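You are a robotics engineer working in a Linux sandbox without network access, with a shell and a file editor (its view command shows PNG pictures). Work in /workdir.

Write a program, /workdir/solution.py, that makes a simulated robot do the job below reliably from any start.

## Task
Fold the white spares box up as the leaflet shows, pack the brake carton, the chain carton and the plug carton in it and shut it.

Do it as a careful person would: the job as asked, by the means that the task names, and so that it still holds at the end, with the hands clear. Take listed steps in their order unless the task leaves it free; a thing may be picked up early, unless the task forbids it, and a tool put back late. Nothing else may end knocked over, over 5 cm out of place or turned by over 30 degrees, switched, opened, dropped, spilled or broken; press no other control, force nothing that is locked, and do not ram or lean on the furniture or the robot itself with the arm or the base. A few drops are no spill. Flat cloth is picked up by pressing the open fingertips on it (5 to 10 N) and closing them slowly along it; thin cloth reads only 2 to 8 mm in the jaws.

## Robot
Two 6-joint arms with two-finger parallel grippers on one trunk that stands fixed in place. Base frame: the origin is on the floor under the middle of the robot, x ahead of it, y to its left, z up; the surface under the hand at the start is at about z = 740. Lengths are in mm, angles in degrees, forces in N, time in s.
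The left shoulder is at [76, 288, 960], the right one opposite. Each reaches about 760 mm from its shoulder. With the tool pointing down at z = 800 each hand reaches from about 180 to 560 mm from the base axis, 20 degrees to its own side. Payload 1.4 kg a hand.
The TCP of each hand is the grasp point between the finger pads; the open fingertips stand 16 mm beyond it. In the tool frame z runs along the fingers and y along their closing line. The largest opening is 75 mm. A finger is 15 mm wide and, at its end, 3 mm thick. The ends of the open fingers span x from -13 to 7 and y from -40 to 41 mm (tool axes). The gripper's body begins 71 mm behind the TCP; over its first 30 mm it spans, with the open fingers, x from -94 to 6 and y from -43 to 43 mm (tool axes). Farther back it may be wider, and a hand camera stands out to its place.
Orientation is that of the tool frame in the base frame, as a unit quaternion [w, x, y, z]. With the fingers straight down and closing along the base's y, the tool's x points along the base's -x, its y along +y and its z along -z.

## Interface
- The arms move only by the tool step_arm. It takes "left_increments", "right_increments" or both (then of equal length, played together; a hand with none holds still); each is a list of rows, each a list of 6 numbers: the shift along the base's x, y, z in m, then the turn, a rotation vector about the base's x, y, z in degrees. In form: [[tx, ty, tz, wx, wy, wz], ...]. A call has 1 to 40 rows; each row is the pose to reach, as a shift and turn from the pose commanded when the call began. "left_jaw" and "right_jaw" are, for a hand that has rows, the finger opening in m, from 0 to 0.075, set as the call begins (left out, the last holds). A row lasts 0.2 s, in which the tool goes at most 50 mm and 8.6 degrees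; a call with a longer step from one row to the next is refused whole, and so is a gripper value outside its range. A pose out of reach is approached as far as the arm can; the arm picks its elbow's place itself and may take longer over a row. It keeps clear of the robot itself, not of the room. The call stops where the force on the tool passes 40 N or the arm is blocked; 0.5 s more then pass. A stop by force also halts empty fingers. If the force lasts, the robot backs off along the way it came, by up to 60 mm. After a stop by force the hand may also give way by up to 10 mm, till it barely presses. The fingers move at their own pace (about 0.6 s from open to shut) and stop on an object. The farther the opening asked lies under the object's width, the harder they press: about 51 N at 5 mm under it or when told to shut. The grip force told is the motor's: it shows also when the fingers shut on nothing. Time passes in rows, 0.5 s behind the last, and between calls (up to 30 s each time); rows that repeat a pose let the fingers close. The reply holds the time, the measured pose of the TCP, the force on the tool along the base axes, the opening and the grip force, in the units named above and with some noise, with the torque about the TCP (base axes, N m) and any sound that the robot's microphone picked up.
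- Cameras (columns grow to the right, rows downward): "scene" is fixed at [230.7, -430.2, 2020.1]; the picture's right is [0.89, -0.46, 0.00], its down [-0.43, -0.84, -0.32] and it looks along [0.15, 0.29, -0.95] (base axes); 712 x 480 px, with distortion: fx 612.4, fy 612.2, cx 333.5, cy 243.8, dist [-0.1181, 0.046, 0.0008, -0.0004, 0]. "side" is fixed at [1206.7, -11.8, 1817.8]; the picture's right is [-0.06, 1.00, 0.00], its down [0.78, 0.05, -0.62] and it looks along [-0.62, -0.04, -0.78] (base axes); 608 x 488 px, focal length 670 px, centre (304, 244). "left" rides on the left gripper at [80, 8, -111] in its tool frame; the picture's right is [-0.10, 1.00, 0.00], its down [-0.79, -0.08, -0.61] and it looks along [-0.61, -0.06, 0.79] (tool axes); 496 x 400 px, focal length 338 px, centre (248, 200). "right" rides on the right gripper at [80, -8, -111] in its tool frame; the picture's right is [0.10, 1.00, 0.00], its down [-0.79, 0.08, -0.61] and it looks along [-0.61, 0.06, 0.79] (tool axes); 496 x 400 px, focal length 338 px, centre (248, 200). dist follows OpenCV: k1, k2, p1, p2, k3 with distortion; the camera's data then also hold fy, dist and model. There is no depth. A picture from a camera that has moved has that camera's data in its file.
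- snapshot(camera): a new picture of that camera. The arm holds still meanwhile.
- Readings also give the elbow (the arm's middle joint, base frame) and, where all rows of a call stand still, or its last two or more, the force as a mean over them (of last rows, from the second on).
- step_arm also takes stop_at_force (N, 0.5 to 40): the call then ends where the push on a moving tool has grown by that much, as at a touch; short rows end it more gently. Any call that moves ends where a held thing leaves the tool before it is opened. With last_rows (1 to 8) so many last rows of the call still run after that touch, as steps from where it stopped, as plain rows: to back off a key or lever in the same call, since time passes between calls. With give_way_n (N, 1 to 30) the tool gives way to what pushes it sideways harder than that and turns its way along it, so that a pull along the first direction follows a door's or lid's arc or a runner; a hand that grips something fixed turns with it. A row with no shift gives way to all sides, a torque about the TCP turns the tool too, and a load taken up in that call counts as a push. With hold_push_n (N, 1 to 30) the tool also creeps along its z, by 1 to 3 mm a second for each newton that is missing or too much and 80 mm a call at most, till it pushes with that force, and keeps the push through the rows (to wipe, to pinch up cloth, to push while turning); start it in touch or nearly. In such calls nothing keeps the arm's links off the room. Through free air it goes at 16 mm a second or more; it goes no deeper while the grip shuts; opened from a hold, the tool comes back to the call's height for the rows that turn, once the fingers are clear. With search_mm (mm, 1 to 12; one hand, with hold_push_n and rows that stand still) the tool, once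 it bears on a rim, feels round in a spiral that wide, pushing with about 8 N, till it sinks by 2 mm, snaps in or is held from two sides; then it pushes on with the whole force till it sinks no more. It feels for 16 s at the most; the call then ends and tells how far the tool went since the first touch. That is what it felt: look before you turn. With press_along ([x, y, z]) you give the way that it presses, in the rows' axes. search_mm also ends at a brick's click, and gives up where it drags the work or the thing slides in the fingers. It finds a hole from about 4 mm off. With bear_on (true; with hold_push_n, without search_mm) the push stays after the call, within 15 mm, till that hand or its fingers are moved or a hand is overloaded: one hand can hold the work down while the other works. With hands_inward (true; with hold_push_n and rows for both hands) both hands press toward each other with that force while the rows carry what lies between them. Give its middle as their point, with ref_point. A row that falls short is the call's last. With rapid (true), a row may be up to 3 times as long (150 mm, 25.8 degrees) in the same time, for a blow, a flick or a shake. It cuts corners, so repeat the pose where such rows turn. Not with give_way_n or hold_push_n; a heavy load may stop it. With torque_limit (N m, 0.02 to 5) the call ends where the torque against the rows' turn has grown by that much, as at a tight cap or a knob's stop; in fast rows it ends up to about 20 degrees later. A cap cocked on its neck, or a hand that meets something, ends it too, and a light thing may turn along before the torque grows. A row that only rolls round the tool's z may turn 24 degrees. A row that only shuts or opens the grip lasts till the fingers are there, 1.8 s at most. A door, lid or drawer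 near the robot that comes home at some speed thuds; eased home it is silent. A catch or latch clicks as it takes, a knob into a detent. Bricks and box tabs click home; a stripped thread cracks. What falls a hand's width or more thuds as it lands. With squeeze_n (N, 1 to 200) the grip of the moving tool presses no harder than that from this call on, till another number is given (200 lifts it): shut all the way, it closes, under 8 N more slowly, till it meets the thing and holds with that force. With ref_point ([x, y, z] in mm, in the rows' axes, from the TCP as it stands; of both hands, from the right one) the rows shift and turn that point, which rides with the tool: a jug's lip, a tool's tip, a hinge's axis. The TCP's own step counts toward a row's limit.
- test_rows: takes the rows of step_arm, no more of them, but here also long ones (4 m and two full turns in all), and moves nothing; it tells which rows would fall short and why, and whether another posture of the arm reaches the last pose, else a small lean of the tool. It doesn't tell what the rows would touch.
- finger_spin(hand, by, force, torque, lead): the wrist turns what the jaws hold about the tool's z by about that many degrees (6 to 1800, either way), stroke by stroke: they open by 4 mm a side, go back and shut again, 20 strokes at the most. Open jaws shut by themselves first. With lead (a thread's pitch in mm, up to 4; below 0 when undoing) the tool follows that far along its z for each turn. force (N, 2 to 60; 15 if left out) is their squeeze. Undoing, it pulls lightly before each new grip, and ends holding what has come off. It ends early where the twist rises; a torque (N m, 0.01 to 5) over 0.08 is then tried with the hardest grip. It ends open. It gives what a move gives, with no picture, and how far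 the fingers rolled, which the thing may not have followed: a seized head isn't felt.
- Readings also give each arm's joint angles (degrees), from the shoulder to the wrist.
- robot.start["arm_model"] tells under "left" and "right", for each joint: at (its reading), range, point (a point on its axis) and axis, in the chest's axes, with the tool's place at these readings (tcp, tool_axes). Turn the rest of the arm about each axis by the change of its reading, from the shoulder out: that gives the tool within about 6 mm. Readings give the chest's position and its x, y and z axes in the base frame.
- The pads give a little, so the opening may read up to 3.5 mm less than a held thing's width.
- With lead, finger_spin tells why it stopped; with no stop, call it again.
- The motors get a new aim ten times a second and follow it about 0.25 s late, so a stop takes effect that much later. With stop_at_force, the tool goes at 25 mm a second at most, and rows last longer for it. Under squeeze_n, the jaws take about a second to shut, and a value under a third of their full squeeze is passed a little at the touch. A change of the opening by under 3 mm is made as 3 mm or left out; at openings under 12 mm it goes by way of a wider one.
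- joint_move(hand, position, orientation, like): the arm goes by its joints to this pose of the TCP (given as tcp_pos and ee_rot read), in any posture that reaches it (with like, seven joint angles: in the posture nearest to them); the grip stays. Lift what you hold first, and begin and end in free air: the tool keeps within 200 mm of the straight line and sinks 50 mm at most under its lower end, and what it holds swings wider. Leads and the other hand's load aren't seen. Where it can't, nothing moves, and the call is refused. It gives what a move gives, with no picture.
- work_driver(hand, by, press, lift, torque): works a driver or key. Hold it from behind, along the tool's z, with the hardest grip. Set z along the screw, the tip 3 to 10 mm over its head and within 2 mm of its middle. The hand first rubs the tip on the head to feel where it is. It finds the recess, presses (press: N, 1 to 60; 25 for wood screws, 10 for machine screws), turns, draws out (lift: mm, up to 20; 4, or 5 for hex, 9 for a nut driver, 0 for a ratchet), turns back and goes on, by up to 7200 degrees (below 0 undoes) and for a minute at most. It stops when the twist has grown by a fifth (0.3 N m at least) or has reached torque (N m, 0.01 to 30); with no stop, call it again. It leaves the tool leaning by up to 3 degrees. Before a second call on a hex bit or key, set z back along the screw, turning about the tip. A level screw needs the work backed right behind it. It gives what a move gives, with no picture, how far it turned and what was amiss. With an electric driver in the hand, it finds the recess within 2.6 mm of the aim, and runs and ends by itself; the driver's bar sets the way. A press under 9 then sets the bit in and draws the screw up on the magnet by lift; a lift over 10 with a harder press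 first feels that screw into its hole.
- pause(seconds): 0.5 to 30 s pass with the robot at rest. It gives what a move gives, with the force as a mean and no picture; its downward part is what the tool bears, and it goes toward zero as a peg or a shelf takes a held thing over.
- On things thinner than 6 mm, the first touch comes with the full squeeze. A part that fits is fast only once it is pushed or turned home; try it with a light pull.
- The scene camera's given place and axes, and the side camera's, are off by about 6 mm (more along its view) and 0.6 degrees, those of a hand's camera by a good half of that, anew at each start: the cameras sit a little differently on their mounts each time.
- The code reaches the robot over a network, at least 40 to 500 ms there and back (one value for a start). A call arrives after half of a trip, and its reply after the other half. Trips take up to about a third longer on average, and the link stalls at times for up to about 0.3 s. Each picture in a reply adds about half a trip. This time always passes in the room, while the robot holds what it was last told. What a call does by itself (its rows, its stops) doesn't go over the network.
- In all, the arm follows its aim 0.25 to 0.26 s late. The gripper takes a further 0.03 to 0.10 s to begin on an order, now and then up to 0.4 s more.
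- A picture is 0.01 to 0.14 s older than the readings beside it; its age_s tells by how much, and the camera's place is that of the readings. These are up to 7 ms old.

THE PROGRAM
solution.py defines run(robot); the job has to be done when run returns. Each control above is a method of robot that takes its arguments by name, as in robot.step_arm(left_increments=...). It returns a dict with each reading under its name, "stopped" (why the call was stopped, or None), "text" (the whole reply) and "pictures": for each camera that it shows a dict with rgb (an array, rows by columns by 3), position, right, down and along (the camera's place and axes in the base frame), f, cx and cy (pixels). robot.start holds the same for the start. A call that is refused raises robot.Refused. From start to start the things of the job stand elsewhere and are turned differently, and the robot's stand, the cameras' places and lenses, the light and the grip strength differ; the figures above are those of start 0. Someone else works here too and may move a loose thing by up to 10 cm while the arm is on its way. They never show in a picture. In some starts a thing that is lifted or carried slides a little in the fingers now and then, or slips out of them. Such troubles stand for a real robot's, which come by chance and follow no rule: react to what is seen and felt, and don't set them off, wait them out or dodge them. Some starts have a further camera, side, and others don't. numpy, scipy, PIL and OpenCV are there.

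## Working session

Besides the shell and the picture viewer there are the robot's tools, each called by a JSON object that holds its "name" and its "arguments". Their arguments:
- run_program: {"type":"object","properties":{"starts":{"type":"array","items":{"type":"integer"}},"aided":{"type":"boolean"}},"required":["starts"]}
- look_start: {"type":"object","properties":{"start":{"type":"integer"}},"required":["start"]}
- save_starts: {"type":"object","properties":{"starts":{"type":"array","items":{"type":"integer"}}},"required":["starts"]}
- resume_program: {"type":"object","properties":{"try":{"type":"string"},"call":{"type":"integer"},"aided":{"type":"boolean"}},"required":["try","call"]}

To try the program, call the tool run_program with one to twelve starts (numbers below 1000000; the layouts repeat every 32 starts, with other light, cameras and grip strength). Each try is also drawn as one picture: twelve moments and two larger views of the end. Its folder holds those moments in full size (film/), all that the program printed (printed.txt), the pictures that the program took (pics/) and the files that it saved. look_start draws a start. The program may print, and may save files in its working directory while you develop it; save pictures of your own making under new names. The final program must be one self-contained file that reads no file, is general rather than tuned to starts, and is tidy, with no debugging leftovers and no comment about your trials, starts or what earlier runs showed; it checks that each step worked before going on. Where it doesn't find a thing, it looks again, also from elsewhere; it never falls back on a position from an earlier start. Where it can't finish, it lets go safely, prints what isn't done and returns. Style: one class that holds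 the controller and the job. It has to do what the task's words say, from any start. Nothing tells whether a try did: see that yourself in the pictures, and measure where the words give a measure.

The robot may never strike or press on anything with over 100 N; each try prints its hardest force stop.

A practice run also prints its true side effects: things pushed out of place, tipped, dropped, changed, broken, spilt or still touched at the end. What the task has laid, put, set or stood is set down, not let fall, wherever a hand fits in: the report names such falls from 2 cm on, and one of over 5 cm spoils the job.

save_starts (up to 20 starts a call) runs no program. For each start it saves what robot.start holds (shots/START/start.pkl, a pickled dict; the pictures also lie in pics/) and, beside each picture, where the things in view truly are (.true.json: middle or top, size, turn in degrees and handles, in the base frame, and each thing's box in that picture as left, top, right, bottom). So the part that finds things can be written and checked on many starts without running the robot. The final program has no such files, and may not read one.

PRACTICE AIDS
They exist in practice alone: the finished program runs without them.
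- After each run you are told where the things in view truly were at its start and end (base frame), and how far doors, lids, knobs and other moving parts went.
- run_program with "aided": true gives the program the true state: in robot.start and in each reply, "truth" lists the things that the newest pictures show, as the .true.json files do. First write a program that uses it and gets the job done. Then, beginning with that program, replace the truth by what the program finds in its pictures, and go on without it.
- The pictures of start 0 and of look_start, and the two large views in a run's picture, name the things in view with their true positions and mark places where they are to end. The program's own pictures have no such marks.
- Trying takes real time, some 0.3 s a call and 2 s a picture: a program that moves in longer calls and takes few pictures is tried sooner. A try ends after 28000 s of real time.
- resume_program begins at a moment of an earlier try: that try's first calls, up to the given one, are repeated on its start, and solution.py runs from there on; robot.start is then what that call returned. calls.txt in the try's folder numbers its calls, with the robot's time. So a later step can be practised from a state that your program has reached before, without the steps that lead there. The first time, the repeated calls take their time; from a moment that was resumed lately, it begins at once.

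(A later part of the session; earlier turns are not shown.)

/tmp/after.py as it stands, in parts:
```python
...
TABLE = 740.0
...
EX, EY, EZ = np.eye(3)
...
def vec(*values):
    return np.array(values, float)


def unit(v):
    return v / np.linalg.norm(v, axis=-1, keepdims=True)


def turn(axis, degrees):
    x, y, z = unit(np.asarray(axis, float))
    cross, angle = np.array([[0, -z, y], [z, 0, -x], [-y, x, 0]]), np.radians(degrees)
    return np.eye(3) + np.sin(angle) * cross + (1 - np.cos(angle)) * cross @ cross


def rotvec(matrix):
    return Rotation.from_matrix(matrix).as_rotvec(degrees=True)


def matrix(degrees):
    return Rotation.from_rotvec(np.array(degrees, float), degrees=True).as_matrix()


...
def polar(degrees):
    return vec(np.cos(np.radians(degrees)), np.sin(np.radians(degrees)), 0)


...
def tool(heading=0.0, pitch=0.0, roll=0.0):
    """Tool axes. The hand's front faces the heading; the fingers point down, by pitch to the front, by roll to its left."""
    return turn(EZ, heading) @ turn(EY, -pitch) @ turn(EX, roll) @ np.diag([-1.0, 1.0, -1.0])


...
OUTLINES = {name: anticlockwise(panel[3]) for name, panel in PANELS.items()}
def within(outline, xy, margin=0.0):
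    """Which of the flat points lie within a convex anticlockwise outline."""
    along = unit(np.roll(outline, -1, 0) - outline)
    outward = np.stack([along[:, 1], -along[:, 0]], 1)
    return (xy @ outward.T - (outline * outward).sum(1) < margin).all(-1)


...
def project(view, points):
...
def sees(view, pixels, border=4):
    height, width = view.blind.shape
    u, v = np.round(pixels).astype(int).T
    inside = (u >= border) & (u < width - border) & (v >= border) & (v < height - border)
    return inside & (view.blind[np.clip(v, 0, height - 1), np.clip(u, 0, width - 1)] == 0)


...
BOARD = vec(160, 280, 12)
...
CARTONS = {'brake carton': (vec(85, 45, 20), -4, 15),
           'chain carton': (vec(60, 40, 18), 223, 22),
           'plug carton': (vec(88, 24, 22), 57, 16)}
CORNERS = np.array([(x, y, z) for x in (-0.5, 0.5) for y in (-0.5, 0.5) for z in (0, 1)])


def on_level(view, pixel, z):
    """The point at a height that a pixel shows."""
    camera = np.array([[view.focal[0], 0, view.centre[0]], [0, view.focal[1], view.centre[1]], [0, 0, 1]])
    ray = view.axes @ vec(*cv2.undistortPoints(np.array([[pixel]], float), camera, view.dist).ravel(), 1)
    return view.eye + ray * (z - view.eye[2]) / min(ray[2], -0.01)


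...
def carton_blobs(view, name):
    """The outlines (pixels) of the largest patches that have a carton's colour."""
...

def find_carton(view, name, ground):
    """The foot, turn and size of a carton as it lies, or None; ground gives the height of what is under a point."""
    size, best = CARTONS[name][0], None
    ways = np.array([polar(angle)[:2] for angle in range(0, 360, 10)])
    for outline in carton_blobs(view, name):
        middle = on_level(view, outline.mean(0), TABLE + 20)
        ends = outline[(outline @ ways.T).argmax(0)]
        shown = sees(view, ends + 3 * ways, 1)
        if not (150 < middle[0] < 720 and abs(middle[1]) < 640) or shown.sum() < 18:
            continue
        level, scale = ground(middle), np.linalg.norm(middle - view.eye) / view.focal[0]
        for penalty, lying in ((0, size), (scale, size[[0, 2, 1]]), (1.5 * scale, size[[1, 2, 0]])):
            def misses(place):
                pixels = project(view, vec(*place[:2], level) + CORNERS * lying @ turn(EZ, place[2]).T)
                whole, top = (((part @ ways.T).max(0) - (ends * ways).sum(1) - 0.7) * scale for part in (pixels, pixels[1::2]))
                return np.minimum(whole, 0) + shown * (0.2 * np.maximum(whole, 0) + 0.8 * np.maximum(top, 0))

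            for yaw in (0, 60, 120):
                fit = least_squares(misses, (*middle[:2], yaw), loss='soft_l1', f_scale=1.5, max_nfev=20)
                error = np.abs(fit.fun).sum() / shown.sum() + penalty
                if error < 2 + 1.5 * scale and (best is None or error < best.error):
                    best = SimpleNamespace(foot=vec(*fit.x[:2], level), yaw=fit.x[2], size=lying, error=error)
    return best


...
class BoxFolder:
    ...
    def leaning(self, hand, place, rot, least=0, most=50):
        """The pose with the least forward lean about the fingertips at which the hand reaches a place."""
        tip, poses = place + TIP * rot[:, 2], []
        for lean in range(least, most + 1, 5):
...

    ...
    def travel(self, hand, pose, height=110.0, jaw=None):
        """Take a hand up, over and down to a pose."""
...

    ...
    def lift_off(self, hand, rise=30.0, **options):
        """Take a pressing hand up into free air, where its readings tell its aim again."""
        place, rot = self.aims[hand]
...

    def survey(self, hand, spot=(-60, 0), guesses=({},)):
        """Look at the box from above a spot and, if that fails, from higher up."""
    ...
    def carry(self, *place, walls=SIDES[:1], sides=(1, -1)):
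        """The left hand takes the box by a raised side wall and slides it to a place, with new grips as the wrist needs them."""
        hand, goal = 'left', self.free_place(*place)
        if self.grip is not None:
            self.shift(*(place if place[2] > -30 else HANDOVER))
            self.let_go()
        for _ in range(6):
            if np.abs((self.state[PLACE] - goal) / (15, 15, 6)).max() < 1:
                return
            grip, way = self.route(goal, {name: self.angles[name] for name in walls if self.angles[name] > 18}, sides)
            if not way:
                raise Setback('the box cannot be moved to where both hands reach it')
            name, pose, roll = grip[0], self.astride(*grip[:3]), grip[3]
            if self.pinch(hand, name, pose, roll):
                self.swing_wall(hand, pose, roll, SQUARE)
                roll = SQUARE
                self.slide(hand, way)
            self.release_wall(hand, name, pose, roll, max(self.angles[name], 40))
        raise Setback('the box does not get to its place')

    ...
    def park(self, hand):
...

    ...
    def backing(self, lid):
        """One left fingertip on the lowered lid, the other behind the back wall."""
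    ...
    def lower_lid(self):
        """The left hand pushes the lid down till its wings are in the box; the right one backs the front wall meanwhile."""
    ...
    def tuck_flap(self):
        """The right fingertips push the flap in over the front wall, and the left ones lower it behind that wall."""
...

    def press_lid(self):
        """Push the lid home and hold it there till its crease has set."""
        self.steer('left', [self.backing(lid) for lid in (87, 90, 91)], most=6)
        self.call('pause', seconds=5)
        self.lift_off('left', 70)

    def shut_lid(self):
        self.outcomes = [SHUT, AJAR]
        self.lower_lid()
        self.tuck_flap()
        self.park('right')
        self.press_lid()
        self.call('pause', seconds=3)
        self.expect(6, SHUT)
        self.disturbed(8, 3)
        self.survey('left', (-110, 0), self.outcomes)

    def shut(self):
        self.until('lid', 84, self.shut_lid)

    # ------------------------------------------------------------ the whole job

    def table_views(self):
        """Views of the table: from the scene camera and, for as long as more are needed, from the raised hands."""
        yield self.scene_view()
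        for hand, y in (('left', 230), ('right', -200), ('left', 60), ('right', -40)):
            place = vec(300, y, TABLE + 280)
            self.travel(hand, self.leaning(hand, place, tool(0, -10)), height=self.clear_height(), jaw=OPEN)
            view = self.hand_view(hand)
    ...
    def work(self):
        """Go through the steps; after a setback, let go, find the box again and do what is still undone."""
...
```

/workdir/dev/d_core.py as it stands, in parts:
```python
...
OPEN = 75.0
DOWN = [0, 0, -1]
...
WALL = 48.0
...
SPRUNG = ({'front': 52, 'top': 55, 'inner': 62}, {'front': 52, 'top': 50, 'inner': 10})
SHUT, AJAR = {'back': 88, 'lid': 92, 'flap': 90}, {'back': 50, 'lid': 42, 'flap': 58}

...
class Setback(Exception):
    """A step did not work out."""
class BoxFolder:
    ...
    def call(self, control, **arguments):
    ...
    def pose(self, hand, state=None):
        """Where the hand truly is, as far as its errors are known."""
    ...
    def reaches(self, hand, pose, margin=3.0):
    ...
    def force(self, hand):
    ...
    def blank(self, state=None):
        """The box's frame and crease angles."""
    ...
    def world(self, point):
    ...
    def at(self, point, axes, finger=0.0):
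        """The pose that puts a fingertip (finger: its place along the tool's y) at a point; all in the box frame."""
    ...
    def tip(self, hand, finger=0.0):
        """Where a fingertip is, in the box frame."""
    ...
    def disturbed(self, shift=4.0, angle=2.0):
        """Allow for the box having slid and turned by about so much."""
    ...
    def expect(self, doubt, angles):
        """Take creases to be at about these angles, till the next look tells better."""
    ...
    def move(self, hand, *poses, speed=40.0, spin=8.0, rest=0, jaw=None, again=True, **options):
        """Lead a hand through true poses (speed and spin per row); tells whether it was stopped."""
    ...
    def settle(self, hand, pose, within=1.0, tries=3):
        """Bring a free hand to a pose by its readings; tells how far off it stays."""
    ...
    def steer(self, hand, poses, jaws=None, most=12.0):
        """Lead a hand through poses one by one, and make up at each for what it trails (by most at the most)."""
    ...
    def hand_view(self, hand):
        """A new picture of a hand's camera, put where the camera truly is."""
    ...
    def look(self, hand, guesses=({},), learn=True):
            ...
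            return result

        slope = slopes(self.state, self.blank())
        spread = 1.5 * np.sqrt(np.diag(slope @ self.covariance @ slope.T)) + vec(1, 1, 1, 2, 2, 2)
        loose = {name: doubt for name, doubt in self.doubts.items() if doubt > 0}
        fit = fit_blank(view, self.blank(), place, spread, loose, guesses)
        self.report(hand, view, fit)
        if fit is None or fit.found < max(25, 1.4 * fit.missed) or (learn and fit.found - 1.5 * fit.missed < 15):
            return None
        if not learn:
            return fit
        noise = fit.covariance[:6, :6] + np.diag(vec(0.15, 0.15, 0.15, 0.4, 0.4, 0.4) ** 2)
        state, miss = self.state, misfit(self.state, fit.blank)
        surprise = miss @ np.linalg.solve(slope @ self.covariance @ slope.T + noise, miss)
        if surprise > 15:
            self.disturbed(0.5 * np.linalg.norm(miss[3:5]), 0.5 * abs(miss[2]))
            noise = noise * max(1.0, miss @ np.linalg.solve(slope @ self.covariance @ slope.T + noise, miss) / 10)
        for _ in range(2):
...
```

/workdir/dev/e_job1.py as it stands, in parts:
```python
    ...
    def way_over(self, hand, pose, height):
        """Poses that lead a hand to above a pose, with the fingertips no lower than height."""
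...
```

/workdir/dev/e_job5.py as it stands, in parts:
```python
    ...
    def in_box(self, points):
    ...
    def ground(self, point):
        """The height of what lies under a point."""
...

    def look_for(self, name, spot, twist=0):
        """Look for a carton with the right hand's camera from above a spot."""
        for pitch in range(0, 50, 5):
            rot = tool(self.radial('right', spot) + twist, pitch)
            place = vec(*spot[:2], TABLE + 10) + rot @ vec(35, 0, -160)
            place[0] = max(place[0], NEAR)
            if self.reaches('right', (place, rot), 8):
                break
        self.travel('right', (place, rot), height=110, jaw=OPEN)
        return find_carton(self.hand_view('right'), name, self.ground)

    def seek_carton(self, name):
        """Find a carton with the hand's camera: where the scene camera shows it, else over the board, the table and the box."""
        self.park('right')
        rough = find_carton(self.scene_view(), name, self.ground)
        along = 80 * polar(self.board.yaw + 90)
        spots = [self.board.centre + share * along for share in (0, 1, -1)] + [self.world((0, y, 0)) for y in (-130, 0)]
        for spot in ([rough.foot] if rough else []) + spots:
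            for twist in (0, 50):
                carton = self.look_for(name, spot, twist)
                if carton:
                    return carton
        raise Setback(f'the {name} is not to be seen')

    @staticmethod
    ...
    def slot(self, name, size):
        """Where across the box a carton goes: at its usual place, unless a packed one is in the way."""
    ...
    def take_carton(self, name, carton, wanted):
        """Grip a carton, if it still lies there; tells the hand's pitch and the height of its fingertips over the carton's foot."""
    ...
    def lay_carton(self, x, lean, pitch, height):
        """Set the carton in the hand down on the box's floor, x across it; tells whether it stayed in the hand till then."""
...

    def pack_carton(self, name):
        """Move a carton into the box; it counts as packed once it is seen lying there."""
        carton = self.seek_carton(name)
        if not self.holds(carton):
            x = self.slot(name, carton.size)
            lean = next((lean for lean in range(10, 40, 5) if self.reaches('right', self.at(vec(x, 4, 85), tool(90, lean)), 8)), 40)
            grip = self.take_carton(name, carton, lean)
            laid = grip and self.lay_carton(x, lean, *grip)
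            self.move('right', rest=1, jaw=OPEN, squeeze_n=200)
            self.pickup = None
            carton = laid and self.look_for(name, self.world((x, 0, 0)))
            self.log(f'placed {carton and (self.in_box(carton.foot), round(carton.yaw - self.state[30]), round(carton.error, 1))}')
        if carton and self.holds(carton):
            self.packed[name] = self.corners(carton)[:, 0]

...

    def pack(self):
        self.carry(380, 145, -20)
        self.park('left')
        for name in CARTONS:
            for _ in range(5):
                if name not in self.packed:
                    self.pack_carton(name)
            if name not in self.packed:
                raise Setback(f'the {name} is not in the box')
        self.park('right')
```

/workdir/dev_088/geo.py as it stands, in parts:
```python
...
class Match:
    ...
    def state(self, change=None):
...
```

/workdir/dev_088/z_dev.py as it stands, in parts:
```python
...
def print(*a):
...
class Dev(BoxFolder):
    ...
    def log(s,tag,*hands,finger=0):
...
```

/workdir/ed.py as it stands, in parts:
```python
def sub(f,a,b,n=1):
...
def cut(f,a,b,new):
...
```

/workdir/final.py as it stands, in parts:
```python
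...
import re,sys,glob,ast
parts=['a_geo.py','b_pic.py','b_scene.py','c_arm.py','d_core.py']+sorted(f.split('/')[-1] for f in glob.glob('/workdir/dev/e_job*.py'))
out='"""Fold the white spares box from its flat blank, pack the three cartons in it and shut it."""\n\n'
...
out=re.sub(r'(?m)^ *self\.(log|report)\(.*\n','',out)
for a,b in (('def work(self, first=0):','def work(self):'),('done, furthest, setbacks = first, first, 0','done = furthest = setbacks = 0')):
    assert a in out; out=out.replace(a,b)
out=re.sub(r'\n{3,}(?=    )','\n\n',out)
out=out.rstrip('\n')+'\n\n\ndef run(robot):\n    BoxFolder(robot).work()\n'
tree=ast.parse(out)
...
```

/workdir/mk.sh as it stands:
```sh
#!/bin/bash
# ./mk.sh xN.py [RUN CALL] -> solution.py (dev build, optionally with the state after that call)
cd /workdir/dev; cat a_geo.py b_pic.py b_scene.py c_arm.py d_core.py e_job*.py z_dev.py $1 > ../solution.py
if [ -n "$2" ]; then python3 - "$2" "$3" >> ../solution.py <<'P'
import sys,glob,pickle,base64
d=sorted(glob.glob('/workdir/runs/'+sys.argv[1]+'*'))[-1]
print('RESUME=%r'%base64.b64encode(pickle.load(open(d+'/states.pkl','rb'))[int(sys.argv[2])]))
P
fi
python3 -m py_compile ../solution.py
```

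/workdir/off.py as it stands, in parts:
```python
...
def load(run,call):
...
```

View /tmp/a.png

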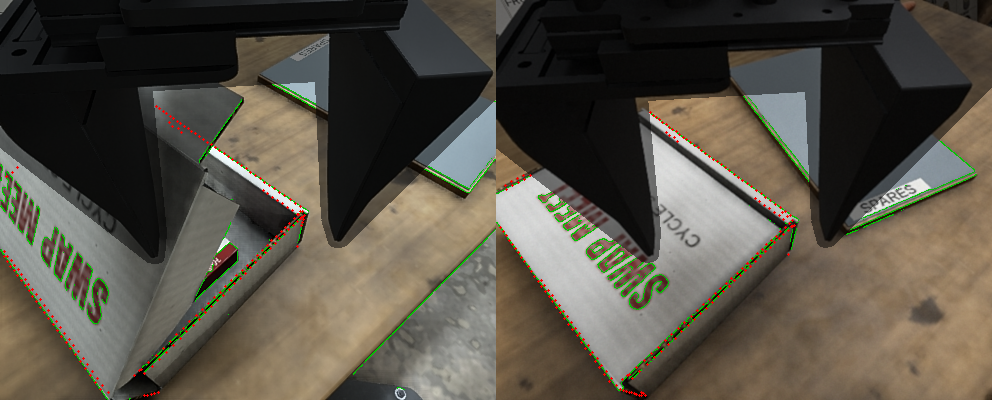

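```bash
cd /workdir; for d in runs/08[6-9]_*; do [ -f $d/log.txt ] && grep -A1 "pressed:" $d/log.txt | tr '\n' ' ' | sed "s|^|${d#runs/} |" | cut -c1-220 && echo; done | grep pressed; python3 - <<'EOF'
import cv2,numpy as np
r=lambda n:cv2.rotate(cv2.imread(f'runs/089_start48/pics/{n}_right.png'),cv2.ROTATE_180)
s=cv2.imread('runs/089_start48/pics/665_scene.png')
im=np.vstack([np.hstack([r(667),r(670)]),np.hstack([r(679),cv2.resize(s[60:300,150:448],(496,400))])])
cv2.imwrite('/tmp/a.png',im)
EOF
grep -n "snapshot" runs/089_start48/calls.txt | sed -n '60,75p' | cut -c1-100
```

```text
086_start18 [1214 #857] pressed: l tip[-10.7  10.7  50.4] F[-2  2  4] w75     #861 look l 129/0.76 moved[ 1.4 -4.3 -0.5] rbe=83±3(89) 
086_start20 [1101 #767] pressed: l tip[-9.5 11.2 50.7] F[-2  2  4] w75 rs=89 lid=92 flap=88    #771 look l 132/0.83 moved[ 1.3 -2.8 -0.4] rbe=81±3(90) 
086_start21 [1003 #742] pressed: l tip[-10.4  11.2  50.5] F[-2  2  5] w75 flap=88    #746 look l 130/0.82 moved[ 2.5 -3.4 -1. ] rbe=84±3(89) 
086_start27 [1043 #744] pressed: l tip[-8.8 11.  51.8] F[-1 -1  6] w75     #748 look l 157/0.85 moved[-1.1 -7.9 -3.3] rbe=83±3(90) bw=85±3(87) lid=97±4(94) 
086_start3 [1098 #753] pressed: l tip[-9.4 10.6 51.6] F[-2  0  4] w75  box(402, 160, 6, 0)    #757 look l 151/0.84 moved[ 0.9 -4.6 -2.3] rbe=83±3(89) 
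087_start1 [1227 #733] pressed: l tip[-9.5 10.9 49.6] F[-2  1  4] w75 rs=90    #737 look l 129/0.85 moved[-0.7 -7.5 -1.4] rbe=82±3(90) flap=90±6(86) 
087_start2 [1303 #748] pressed: l tip[-10.   11.3  50.5] F[-3  1  4] w75     #752 look l 140/0.83 moved[-0.7 -3.6 -1.8] rbe=83±3(89) 
087_start5 [1175 #718] pressed: l tip[-10.   11.2  50.5] F[-3  2  4] w74     #722 look l 132/0.82 moved[ 4.4 -2.3 -0.7] rbe=83±3(89) lw=77±3(94) 
087_start7 [1215 #725] pressed: l tip[-8.9 11.6 51. ] F[0 0 6] w75     #729 look l 139/0.81 moved[ 1.9 -4.7 -1.2] rbe=83±3(90) 
087_start8 [1089 #745] pressed: l tip[-10.3  11.   50.9] F[0 3 6] w75     #749 look l 138/0.81 moved[ 3.5 -5.5 -0.2] rbe=83±3(90) flap=90±6(85) 
087_start9 [1040 #708] pressed: l tip[-9.8 11.4 50.3] F[-3  1  3] w75     #712 look l 129/0.83 moved[ 6.1 -2.1 -0.1] rbe=83±3(89) 
088_start42 [1300 #837] pressed: l tip[-10.   11.1  50. ] F[-1  3  5] w75     #841 look l 135/0.81 moved[-0.2 -4.3 -0.4] rbe=84±3(89) flap=90±6(85) 
088_start54 [1069 #774] pressed: l tip[-9.5 11.4 49.5] F[-3  2  4] w75     #778 look l 140/0.83 moved[ 2.2 -2.2 -0.8] rbe=83±3(89) 
088_start58 [996 #723] pressed: l tip[-10.   11.7  50.5] F[0 1 4] w75 lid=92    #727 look l 139/0.85 moved[ 1.3 -2.3 -1.3] rbe=83±3(89) 
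089_start43 [1127 #797] pressed: l tip[-10.   11.   49.7] F[-1  2  5] w75     #801 look l 140/0.83 moved[ 0.6 -4.2 -1.1] rbe=83±3(90) flap=90±6(85) 
089_start44 [1185 #784] pressed: l tip[-10.1  11.5  50.6] F[-1  0  5] w75     #788 look l 144/0.80 moved[ 2.3 -4.3 -0.9] rbe=83±3(90) flap=90±6(85) 
089_start45 [992 #721] pressed: l tip[-11.3  10.1  54.3] F[ 0  5 13] w75  box(407, 159, 8, 0)    #725 look l 109/0.69 moved[ 2.9 -5.9  1.1] rbe=83±3(89) bw=72±3(68) lid=95±6(58) flap=90±6(48) 
089_start46 [1128 #771] pressed: l tip[-10.2  11.5  49.7] F[0 2 5] w75     #775 look l 128/0.83 moved[ 3.2 -3.1 -0.1] rbe=83±3(89) 
089_start47 [1036 #720] pressed: l tip[-10.   11.4  50.1] F[-2  1  4] w75     #724 look l 125/0.85 moved[ 2.6 -1.4 -0.6] rbe=83±3(89) 
089_start51 [1075 #771] pressed: l tip[-10.2  11.3  49.8] F[-1  1  5] w75     #775 look l 131/0.83 moved[ 1.  -2.8 -0.7] rbe=83±3(89) 
089_start55 [1019 #746] pressed: l tip[-10.7  11.5  49.7] F[-2  1  2] w75 flap=87    #750 look l 127/0.80 moved[ 1.6 -2.8 -0.6] rbe=83±3(89) 
089_start56 [1088 #825] pressed: l tip[-9.8 11.7 51. ] F[0 1 5] w75     #829 look l 137/0.85 moved[ 1.3 -4.2 -1. ] rbe=83±3(89) 
446:446 712.6 s snapshot
452:452 723.9 s snapshot
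464:464 751.8 s snapshot
472:472 767.7 s snapshot
486:486 776.1 s snapshot
497:497 792.0 s snapshot
499:499 794.8 s snapshot
512:512 822.3 s snapshot
514:514 824.4 s snapshot
528:528 853.1 s snapshot
542:542 860.1 s snapshot
555:555 878.3 s snapshot
558:558 886.6 s snapshot
565:565 898.9 s snapshot
576:576 924.8 s snapshot
584:584 943.0 s snapshot
```

View /tmp/a.png

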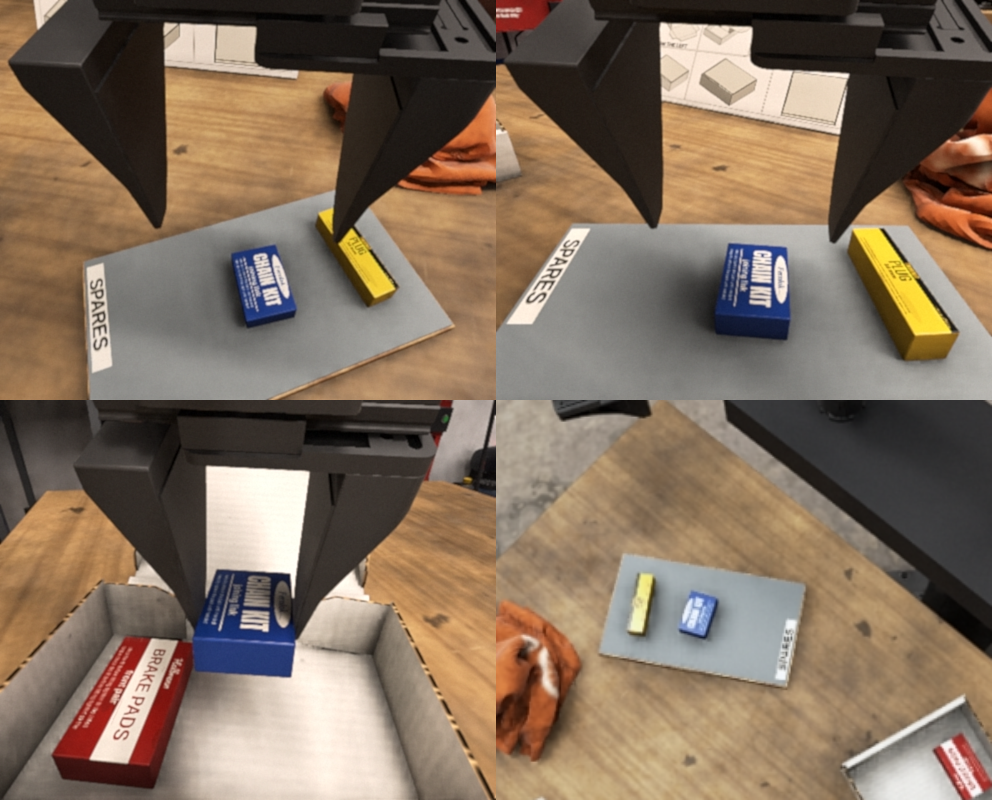

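View /workdir/runs/089_start45/film/11_1008s.png

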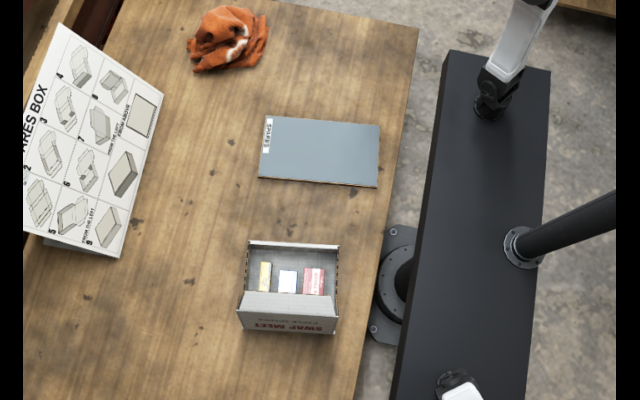

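```bash
cd /workdir; grep -n " 10[2-9][0-9]\.[0-9] s" runs/089_start48/calls.txt | cut -c1-60 | tr '\n' ';' | cut -c1-1500; echo; ls runs/089_start48/pics/*.png | sed 's|.*/||' | sort -n | awk -F_ '$1>680 && $1<800' | tr '\n' ' '; echo; tail -22 runs/089_start45/calls.txt | cut -c1-50 | tr '\n' ';'; python3 - <<'EOF'
import cv2,numpy as np
r=lambda n:cv2.rotate(cv2.imread(f'runs/089_start48/pics/{n}_right.png'),cv2.ROTATE_180)
s=cv2.imread('runs/089_start48/pics/704_scene.png')
im=np.vstack([np.hstack([r(706),r(708)]),np.hstack([r(728),cv2.resize(s[200:440,300:598],(496,400))])])
cv2.imwrite('/tmp/a.png',im)
EOF
```

```text
634:634 1020.9 s step_arm;635:635 1021.2 s snapshot;636:636 1021.7 s test_rows;637:637 1024.0 s step_arm;638:638 1024.3 s snapshot;639:639 1025.9 s step_arm;640:640 1026.9 s step_arm;641:641 1028.2 s step_arm;642:642 1030.2 s step_arm;643:643 1031.6 s step_arm;644:644 1035.8 s step_arm;645:645 1037.5 s step_arm;646:646 1042.0 s step_arm;647:647 1043.4 s step_arm;648:648 1047.9 s step_arm;649:649 1048.2 s snapshot;650:650 1052.2 s step_arm;651:651 1052.4 s snapshot;652:652 1055.2 s step_arm;653:653 1055.4 s snapshot;654:654 1059.1 s step_arm;655:655 1059.4 s snapshot;656:656 1062.1 s step_arm;657:657 1062.4 s snapshot;658:658 1064.7 s step_arm;659:659 1064.9 s snapshot;660:660 1067.6 s step_arm;661:661 1067.9 s snapshot;662:662 1071.2 s step_arm;663:663 1071.4 s snapshot;664:664 1074.1 s step_arm;665:665 1074.3 s snapshot;666:666 1077.4 s step_arm;667:667 1077.7 s snapshot;668:668 1080.4 s step_arm;669:669 1080.7 s snapshot;670:670 1083.3 s step_arm;671:671 1083.5 s snapshot;672:672 1086.3 s step_arm;673:673 1086.6 s snapshot;674:674 1087.1 s test_rows;675:675 1089.5 s step_arm;676:676 1089.7 s snapshot;677:677 1090.8 s step_arm;678:678 1095.6 s step_arm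;679:679 1095.9 s snapshot;680:680 1099.8 s step_arm;

686_right.png 688_scene.png 690_right.png 693_right.png 704_scene.png 706_right.png 708_right.png 710_right.png 712_right.png 714_right.png 716_right.png 718_right.png 720_right.png 722_right.png 724_right.png 726_right.png 728_right.png 731_right.png 734_scene.png 736_right.png 738_right.png 740_right.png 742_right.png 744_right.png 746_right.png 748_right.png 750_right.png 752_right.png 755_right.png 758_scene.png 760_right.png 762_right.png 764_right.png 766_right.png 768_right.png 771_right.png 774_scene.png 776_right.png 778_right.png 780_right.png 782_right.png 784_right.png 787_right.png 795_scene.png 797_left.png 
710 972.5 s step_arm;711 973.3 s step_arm;712 974.0 s step_arm;713 974.8 s step_arm;714 976.4 s step_arm;715 978.2 s step_arm;716 979.0 s step_arm;717 983.0 s step_arm;718 984.3 s step_arm;719 985.3 s step_arm;720 986.0 s step_arm;721 991.6 s pause;722 993.4 s step_arm;723 996.9 s pause;724 999.3 s step_arm;725 999.4 s snapshot;726 1001.2 s step_arm;727 1002.2 s step_arm;728 1003.2 s step_arm;729 1004.1 s step_arm;730 1007.1 s step_arm;731 1008.3 s step_arm;
```

View /tmp/a.png

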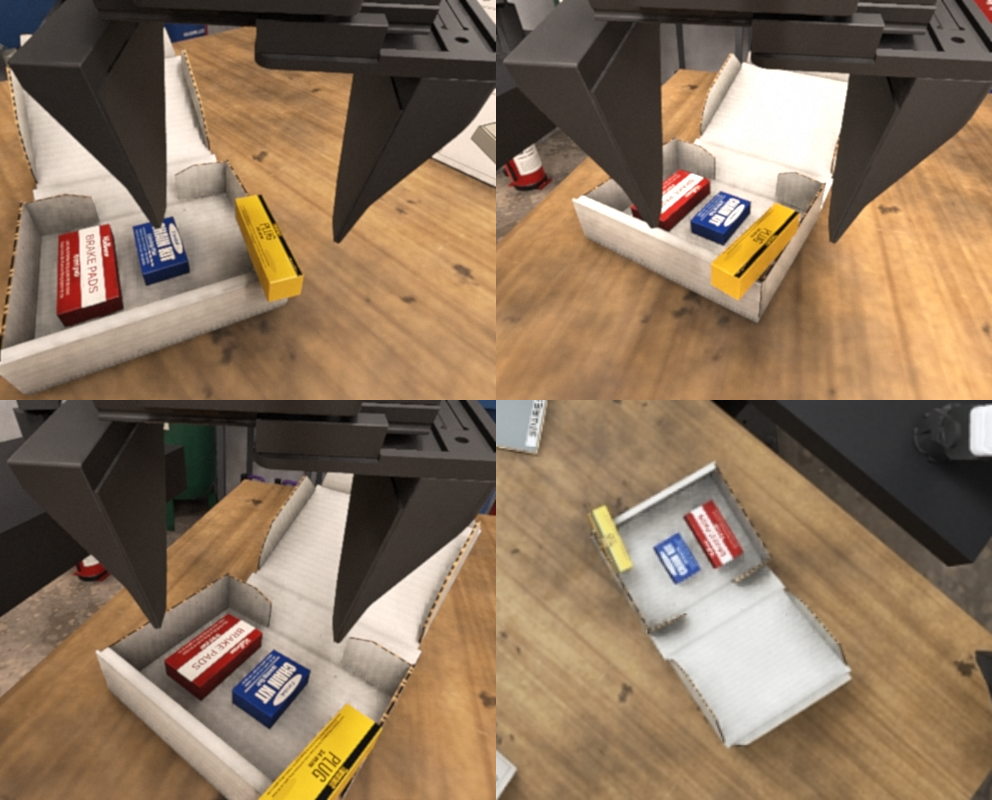

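```bash
cd /workdir; cp -r dev dev_089; cat > /tmp/e.py <<'EOF'
import sys; sys.path.insert(0,'/workdir')
from ed import *
sub('b_scene.py',"""for z in (0, 1)])
""","""for z in (0, 1)])
WAYS = np.array([polar(angle)[:2] for angle in range(0, 360, 10)])
""")
cut('b_scene.py',"def find_carton(",None,'''def extents(view, outline):
    """How far an outline reaches in each direction of the picture, and whether its end there is in plain sight."""
    ends = outline[(outline @ WAYS.T).argmax(0)]
    return (ends * WAYS).sum(1) + 0.7, sees(view, ends + 3 * WAYS, 1)


def find_carton(view, name, ground):
    """The foot, turn and size of a carton as it lies, or None; ground gives the height of what is under a point."""
    size, best = CARTONS[name][0], None
    for outline in carton_blobs(view, name):
        middle = on_level(view, outline.mean(0), TABLE + 20)
        reach, shown = extents(view, outline)
        if not (150 < middle[0] < 720 and abs(middle[1]) < 640) or shown.sum() < 18:
            continue
        level, scale = ground(middle), np.linalg.norm(middle - view.eye) / view.focal[0]
        for penalty, lying in ((0, size), (scale, size[[0, 2, 1]]), (1.5 * scale, size[[1, 2, 0]])):
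            def misses(place):
                pixels = project(view, vec(*place[:2], level) + CORNERS * lying @ turn(EZ, place[2]).T)
                whole, top = (((part @ WAYS.T).max(0) - reach) * scale for part in (pixels, pixels[1::2]))
                return np.minimum(whole, 0) + shown * (0.2 * np.maximum(whole, 0) + 0.8 * np.maximum(top, 0))

            for yaw in (0, 60, 120):
                fit = least_squares(misses, (*middle[:2], yaw), loss='soft_l1', f_scale=1.5, max_nfev=20)
                error = np.abs(fit.fun).sum() / shown.sum() + penalty
                if error < 2 + 1.5 * scale and (best is None or error < best.error):
                    best = SimpleNamespace(foot=vec(*fit.x[:2], level), yaw=fit.x[2], size=lying, error=error)
    return best


def measure_carton(views, name, near):
    """The corners of a carton that lies near a point, flat or aslant, from its outlines in several views; or None."""
    sights, places = [], []
    for view in views:
        for outline in carton_blobs(view, name):
            place = on_level(view, outline.mean(0), near[2])
            if np.linalg.norm(place - near) < 200:
                sights.append((view, *extents(view, outline)))
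                places.append(place)
                break

    def corners(pose):
        return pose[:3] + (CORNERS - EZ / 2) * CARTONS[name][0] @ matrix(pose[3:]).T

    def misses(pose):
        gaps = [((project(view, corners(pose)) @ WAYS.T).max(0) - reach, shown) for view, reach, shown in sights]
        return np.concatenate([np.minimum(gap, 0) + 0.4 * shown * np.maximum(gap, 0) for gap, shown in gaps])

    if len(sights) < 2:
        return None
    starts = [np.r_[np.mean(places, 0), rotvec(turn(EZ, yaw) @ turn(EX, roll))] for yaw in (-60, 0, 60) for roll in (0, 90)]
    best = min((least_squares(misses, start, loss='soft_l1', max_nfev=40) for start in starts), key=lambda fit: fit.cost)
    return corners(best.x) if np.abs(best.fun).mean() < 4 else None
''')
sub('e_job5.py','''    def look_for(self, name, spot, twist=0):
        """Look for a carton with the right hand's camera from above a spot."""
''','''    def view_over(self, spot, twist=0):
        """The right hand's view of a spot from above."""
''')
sub('e_job5.py',"        return find_carton(self.hand_view('right'), name, self.ground)\n","        return self.hand_view('right')\n")
sub('e_job5.py',"carton = self.look_for(name, spot, twist)","carton = find_carton(self.view_over(spot, twist), name, self.ground)")
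sub('e_job5.py',"        raise Setback(f'the {name} is not to be seen')\n","        return None\n")
cut('e_job5.py',"    def pack_carton(","    def pack(self)",'''    def drag(self, top, way):
        """Press the shut fingertips on a carton's top and draw it along a way (box frame)."""
        place, rot = self.leaning('right', *self.at(top, tool(90)), least=10)
        way = self.blank().rot @ way
        self.travel('right', (place + 25 * EZ, rot), height=95, jaw=0)
        self.settle('right', (place + 25 * EZ, rot), within=2, tries=1)
        self.move('right', (place - 25 * EZ, rot), speed=4, stop_at_force=6)
        self.log('on top', 'right')
        self.move('right', (self.aims['right'][0] + way, rot), speed=3, hold_push_n=5, press_along=DOWN)
        self.log('dragged', 'right')
        self.lift_off('right', 70)
        self.disturbed(10, 4)
        self.survey('right', (20, -60))

    def clear_carton(self, name, spot):
        """Measure a carton that is in or next to the box; unless it lies well inside, drag it off the wall, in or out."""
        corners = measure_carton([self.view_over(spot, twist) for twist in (-25, 20, 60)], name, self.world((0, 0, 30)))
        if corners is None:
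            raise Setback(f'the {name} is not to be seen')
        corners = self.in_box(corners)
        middle, half = corners.mean(0), OUTLINES['floor'].max(0)
        self.log(f'measured {middle} {corners.min(0)} {corners.max(0)}')
        if self.holds(corners):
            self.packed[name] = corners[:, 0]
            return
        if (np.abs(middle[:2]) < half).all():
            way = vec(self.slot(name, CARTONS[name][0]) - middle[0], 10 - middle[1], 0)
            way = unit(way) * np.clip(np.linalg.norm(way) + 5, 20, 70)
        else:
            way = 70 * unit(vec(*middle[:2] - np.clip(middle[:2], -half, half), 0))
        self.drag(middle + 12 * EZ, way)

    def pack_carton(self, name):
        """Move a carton into the box; it counts as packed once it is seen lying there."""
        carton = self.seek_carton(name)
        if carton is None or (carton.foot[2] < TABLE + BOARD[2] and within(OUTLINES['floor'], self.in_box(carton.foot)[:2], 55)):
            self.clear_carton(name, carton.foot if carton else self.world((20, -40, 0)))
            return
        x = self.slot(name, carton.size)
        lean = next((lean for lean in range(10, 40, 5) if self.reaches('right', self.at(vec(x, 4, 85), tool(90, lean)), 8)), 40)
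        grip = self.take_carton(name, carton, lean)
        laid = grip and self.lay_carton(x, lean, *grip)
        self.move('right', rest=1, jaw=OPEN, squeeze_n=200)
        self.pickup = None
        carton = laid and find_carton(self.view_over(self.world((x, 0, 0))), name, self.ground)
        self.log(f'placed {carton and (self.in_box(carton.foot), round(carton.yaw - self.state[30]), round(carton.error, 1))}')
        if carton:
            corners = self.in_box(carton.foot + CORNERS * carton.size @ turn(EZ, carton.yaw).T)
            if self.holds(corners):
                self.packed[name] = corners[:, 0]

    @staticmethod
    def holds(corners):
        """Whether a carton with these corners lies in the box, clear of the places that the lid, wings and flap go to."""
        return (np.abs(corners - (0, 7, 0)) < (89, 70, 52)).all()

''')
sub('e_job5.py',"for _ in range(5):\n                if name not in self.packed","for _ in range(6):\n                if name not in self.packed")
cut('e_job6.py',"    def press_lid(","    def shut(self)",'''    def press_lid(self):
        """Push the lid home and hold it there till its crease has set; tells whether it went down without a fight."""
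        self.steer('left', [self.backing(lid) for lid in (87, 90, 91)], most=6)
        self.call('pause', seconds=5)
        self.log('pressed', 'left', finger=-OPEN / 2)
        home = self.tip('left', -OPEN / 2)[2] < WALL + 5 or self.force('left')[2] < 9
        self.lift_off('left', 70)
        return home

    def shut_lid(self):
        """Shut the lid and see that it stays; in doubt, look from so high up that a lid that has sprung open shows whole."""
        self.outcomes = [SHUT, AJAR]
        self.lower_lid()
        self.tuck_flap()
        self.park('right')
        home = self.press_lid()
        self.call('pause', seconds=3)
        self.disturbed(8, 3)
        if home:
            self.expect(6, SHUT)
            self.survey('left', (-110, 0), self.outcomes)
        if not home or self.angles['back'] < 80:
            self.expect(10, AJAR)
            self.park('left')
            seen = self.survey('left', (-130, 0), self.outcomes).blank.angles
            self.expect(6, {name: seen[name] for name in SHUT})

''')
sub('d_core.py',"{'back': 50, 'lid': 42, 'flap': 58}","{'back': 52, 'lid': 50, 'flap': 50}")
EOF
python3 /tmp/e.py && python3 final.py /tmp/after.py; sed -n '/def best_places/q;p' /dev/null; cat > dev/x5.py <<'EOF'
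def job(s):
    s.work(6)
EOF
./mk.sh x5.py; cat > /tmp/t.py <<'EOF'
from off import *
import builtins,json,cv2,time
s=load('089_start48',700)
def V(n,call):
    j=json.load(open(f'runs/089_start48/pics/{n}_right.json')); j['rgb']=cv2.imread(f'runs/089_start48/pics/{n}_right.png')[...,::-1]
    t=load('089_start48',call); t.call=lambda *a,**k:{'pictures':{'right':j}}; return t.hand_view('right')
c=[l.split() for l in open('runs/089_start48/calls.txt')]
builtins.print([x[0] for x in c if x[-1]=='snapshot' and 645<int(x[0])<680])
vs=[V(706+2*i,651+2*i) for i in range(11)]
for idx in ((0,1),(0,1,10),(8,9,10),(2,3,8,9),(0,9)):
    t=time.time(); k=measure_carton([vs[i] for i in idx],'plug carton',s.world((0,0,30)))
    builtins.print(idx,None if k is None else (k.mean(0),s.in_box(k).min(0),s.in_box(k).max(0)),round(time.time()-t,2))
for n in ('brake carton','chain carton'):
    k=measure_carton([vs[i] for i in (0,1,10)],n,s.world((0,0,30))); builtins.print(n,None if k is None else (k.mean(0),s.in_box(k).min(0),s.in_box(k).max(0)))
EOF
python3 /tmp/t.py 2>&1 || (cp /tmp/t.py t_.py; python3 t_.py)
```

```text
unused: [] | lines 1885 | longest 132
['649', '651', '653', '655', '657', '659', '661', '663', '665', '667', '669', '671', '673', '676', '679']
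(0, 1) (array([443.3,  59.3, 797.2]), array([ 74.6, -97.9,  40. ]), array([102. ,  -6.6,  74.3])) 0.18
(0, 1, 10) (array([444.1,  60. , 796.8]), array([ 73.9, -96.8,  40.5]), array([103.8,  -5.7,  73.1])) 0.17
(8, 9, 10) (array([441.4,  59.9, 802.1]), array([ 68.8, -98.2,  42.8]), array([103.8,  -6.4,  81.4])) 0.2
(2, 3, 8, 9) (array([441.9,  60.9, 800.5]), array([ 72.3, -96.8,  43.5]), array([100.5,  -5.6,  77.6])) 0.16
(0, 9) (array([439.8,  57. , 805. ]), array([  71.4, -101.4,   46.7]), array([100.2,  -9.7,  83.3])) 0.14
brake carton (array([335.8, 166.6, 746.8]), array([-72.6, -31.6,  -5.5]), array([-26.6,  54.4,  19.2]))
chain carton (array([396.7, 149.2, 743.9]), array([ -6.7, -14.8,  -8.3]), array([33.9, 47. , 16. ]))
```

```bash
cd /workdir; cat > dev/x5.py <<'EOF'
SPOT=(55,-50,58); CLOSE=True
def job(s):
    x,y,z=SPOT; P=lambda z:s.at(vec(x,y,z),tool(90,25))
    place,rot=s.aims['right']; s.move('right',(place+35*EZ,rot),speed=15)
    s.move('right',*s.way_over('right',P(75),75),P(75),speed=25); s.settle('right',P(75)); s.move('right',P(z),speed=8)
    s.move('right',rest=2,jaw=40,squeeze_n=200); s.move('right',P(105)); s.pickup=None; s.log('INJECT dropped')
    if not CLOSE:
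        s.pack(); return
    def skip():
        del s.tuck_flap; s.log('INJECT no tuck')
        post=lambda y,z:s.at(vec(-20,y,z),turn(EX,12)@tool(0,20)); s.move('right',post(-118,66),jaw=0); s.move('right',post(-130,100))
    s.tuck_flap=skip
    s.work(6)
EOF
./mk.sh x5.py 089_start48 642; grep -n "INJECT" -B4 runs/089_start48/log.txt | cut -c1-160; sed -n 640,643p runs/089_start48/calls.txt
```

```text
208-[1007 #626] down: r tip[12.1  3.9 11.4] F[2 5 8] w39 
209-[1013 #631] placed (array([12. ,  8.2,  3. ]), 89, np.float64(0.9)): 
210-[1024 #638] plug carton [ 448.4 -340.5  752. ] 32 (0, 20, 0) -> (array([ 450.1, -342.9,  752. ]), 33, np.float64(2.8)): 
211-[1030 #642] gripped: r tip[ 232.7 -427.1   20.1] F[-1  0  2] w23 
212:[1030 #642] INJECT lay_carton: 
640 1026.9 s step_arm
641 1028.2 s step_arm
642 1030.2 s step_arm
643 1031.6 s step_arm
```

{"name": "resume_program", "arguments": {"try": "089_start48", "call": 642, "aided": true}}

```text
start 48: the program ran to its end; ended at 1631 s after 351 calls; force stops 0; side effects: none; picture: runs/090_start48/film.png
truly, at the start (base frame, mm): white spares box middle [354.0, 87.0, 741.0], turned -120.0 degrees; brake carton middle [367.0, -193.0, 762.0], turned -145.0 degrees; white spares box inside top [355.0, 86.0, 743.0], turned -120.0 degrees; chain carton middle [410.0, -266.0, 761.0], turned -155.0 degrees; plug carton middle [454.0, -339.0, 763.0], turned -146.0 degrees; spares board middle [408.0, -262.0, 746.0], turned -149.0 degrees; white spares box right front ear middle [205.0, 34.0, 741.0], turned to -0.0 degrees (shut 90.0, open 0.0); white spares box front wall middle [266.0, 137.0, 741.0], turned to -0.0 degrees (shut 90.0, open 0.0); white spares box right side middle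 [293.0, -17.0, 741.0], turned to 0.0 degrees (shut 90.0, open 0.0); white spares box right lid wing middle [471.0, -108.0, 741.0], turned to 0.0 degrees (shut 90.0, open 0.0); white spares box wall top middle [243.0, 151.0, 741.0], turned to -0.0 degrees (shut 90.0, open 0.0); white spares box inner wall middle [220.0, 165.0, 741.0], turned to 0.0 degrees (shut 90.0, open 0.0); white spares box right back ear middle [380.0, -68.0, 741.0], turned to 0.0 degrees (shut 90.0, open 0.0); white spares box back wall middle [441.0, 36.0, 741.0], turned to -0.0 degrees (shut 90.0, open 0.0); white spares box left front ear middle [326.0, 243.0, 741.0], turned to -0.0 degrees (shut 90.0, open 0.0); white spares box left side middle [414.0, 191.0, 741.0], turned to 0.0 degrees (shut 90.0, open 0.0)
truly, at the end (base frame, mm): white spares box middle [378.0, 136.0, 741.0], turned -20.0 degrees; brake carton middle [331.0, 160.0, 753.0], turned -110.0 degrees; white spares box inside top [378.0, 138.0, 743.0], turned -20.0 degrees; chain carton middle [391.0, 142.0, 752.0], turned -109.0 degrees; plug carton middle [412.0, 79.0, 781.0], turned -110.0 degrees; white spares box left lid wing middle [350.0, 329.0, 821.0], turned to 92.8 degrees (shut 90.0, open 0.0); white spares box lid flap middle [459.0, 363.0, 860.0], turned to 58.8 degrees (shut 90.0, open 0.0); white spares box lid middle [438.0, 305.0, 804.0], turned to -0.6 degrees (shut 90.0, open 0.0); spares board middle [408.0, -262.0, 746.0], turned -149.0 degrees; white spares box left back ear middle [338.0, 230.0, 765.0], turned to 87.2 degrees (shut 90.0, open 0.0); white spares box right lid wing middle [521.0, 268.0, 821.0], turned to 93.4 degrees (shut 90.0, open 0.0); white spares box back wall middle [410.0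, 228.0, 754.0], turned to 31.6 degrees (shut 90.0, open 0.0); white spares box left side middle [287.0, 169.0, 766.0], turned to 91.4 degrees (shut 90.0, open 0.0); white spares box right back ear middle [470.0, 185.0, 766.0], turned to 83.2 degrees (shut 90.0, open 0.0); orange t-shirt middle [653.0, -402.0, 775.0], its own corners (two of the hem, then the upper outer ends) [[648.0, -483.0, 742.0], [630.0, -407.0, 741.0], [751.0, -386.0, 741.0], [580.0, -463.0, 743.0]], the middle of its top edge [706.0, -311.0, 742.0], 17% lying open
truly, parts that move: white spares box right front ear turns from 90 (shut) to 0 (open) degrees: -0 at the start, -43.7 to 145.8 on the way, 89.6 at the end; white spares box front wall turns from 90 (shut) to 0 (open) degrees: -0 at the start, -0.3 to 90.6 on the way, 89.5 at the end; white spares box right side turns from 90 (shut) to 0 (open) degrees: 0 at the start, 0 to 152 on the way, 88.8 at the end; white spares box right lid wing turns from 90 (shut) to 0 (open) degrees: 0 at the start, -0.7 to 158.2 on the way, 93.4 at the end; white spares box wall top turns from 90 (shut) to 0 (open) degrees: -0 at the start, -0 to 98.4 on the way, 82 at the end; white spares box inner wall turns from 90 (shut) to 0 (open) degrees: 0 at the start, 0 to 110.6 on the way, 97.1 at the end; white spares box right back ear turns from 90 (shut) to 0 (open) degrees: 0 at the start, -44.2 to 139.1 on the way, 83.2 at the end; white spares box back wall turns from 90 (shut) to 0 (open) degrees: -0 at the start, -1.3 to 84.3 on the way, 31.6 at the end
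Setback (cartons packed): the plug carton is not to be seen
Setback (cartons packed): the plug carton is not to be seen
Setback (cartons packed): the plug carton is not to be seen
Setback (cartons packed): the plug carton is not to be seen
Setback (cartons packed): the plug carton is not to be seen
Setback (cartons packed): the plug carton is not to be seen
Not done: cartons packed, lid shut.
```

```bash
cd /workdir; head -12 runs/090_start48/log.txt | cut -c1-200; ls runs/090_start48/pics/*.png | sed 's|.*/||' | sort -n | head -24 | tr '\n' ' '; grep snapshot runs/090_start48/calls.txt | awk '$1>642' | head -20 | cut -d' ' -f1 | tr '\n' ' '
```

```text
[1042 #649] INJECT dropped: iw=97
[1042 #649] STEP 6: 
Setback (cartons packed): the plug carton is not to be seen
[1086 #675] located [381.7 138.8 -20.2] 164/0.92: 
   #677 look l 107/0.74 moved[-2.6 -1.4  0.2] 
[1091 #677] STEP 5: 
[1091 #677] STEP 6: 
Setback (cartons packed): the plug carton is not to be seen
[1136 #703] located [381.7 138.7 -20.2] 162/0.91: 
   #705 look l 111/0.75 moved[-2.5 -1.5  0.2] 
[1141 #705] STEP 5: 
[1141 #705] STEP 6: 
711_scene.png 713_right.png 715_right.png 717_right.png 719_right.png 721_right.png 723_right.png 725_right.png 727_right.png 734_scene.png 736_left.png 739_scene.png 741_right.png 743_right.png 745_right.png 747_right.png 749_right.png 751_right.png 753_right.png 755_right.png 762_scene.png 764_left.png 767_scene.png 769_right.png 652 654 656 658 660 662 664 666 668 675 677 680 682 684 686 688 690 692 694 696 
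```

```bash
cd /workdir; cat > t_.py <<'EOF'
from off import *
import builtins,json,cv2,time
R='090_start48'
s=load(R,668)
def V(n,call):
    j=json.load(open(f'runs/{R}/pics/{n}_right.json')); j['rgb']=cv2.imread(f'runs/{R}/pics/{n}_right.png')[...,::-1]
    t=load(R,call); t.call=lambda *a,**k:{'pictures':{'right':j}}; return t.hand_view('right')
vs=[V(713+2*i,654+2*i) for i in range(8)]
ims=[]
for v in vs[-3:]+vs[:3]:
    im=v.rgb[...,::-1].astype(np.uint8).copy(); im[v.blind>0]//=2
    for o in carton_blobs(v,'plug carton'): cv2.polylines(im,[o.astype(np.int32)],True,(255,0,255),1); builtins.print(on_level(v,o.mean(0),770),len(o),end=' | ')
    builtins.print(); ims.append(cv2.rotate(im,cv2.ROTATE_180))
cv2.imwrite('/tmp/a.png',cv2.resize(np.vstack([np.hstack(ims[:3]),np.hstack(ims[3:])]),None,fx=.8,fy=.8))
builtins.print(s.world((0,0,30)))
for idx in ((5,6,7),(0,1,2)):
    k=measure_carton([vs[i] for i in idx],'plug carton',s.world((0,0,30)))
    builtins.print(idx,None if k is None else (k.mean(0),s.in_box(k).min(0),s.in_box(k).max(0)))
EOF
python3 t_.py
```

```text
[432.4  56.8 770. ] 19 | 
[412.1  75.5 770. ] 17 | 
[369.7 100.3 770. ] 15 | 
[426.8  69.6 770. ] 18 | 
[401.1  75.  770. ] 18 | 

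[378.4 138.8 770. ]
(5, 6, 7) None
(0, 1, 2) (array([413. ,  72.9, 772.8]), array([ 41.1, -83.7, -10.6]), array([ 69.3, -15.9,  76.3]))
```

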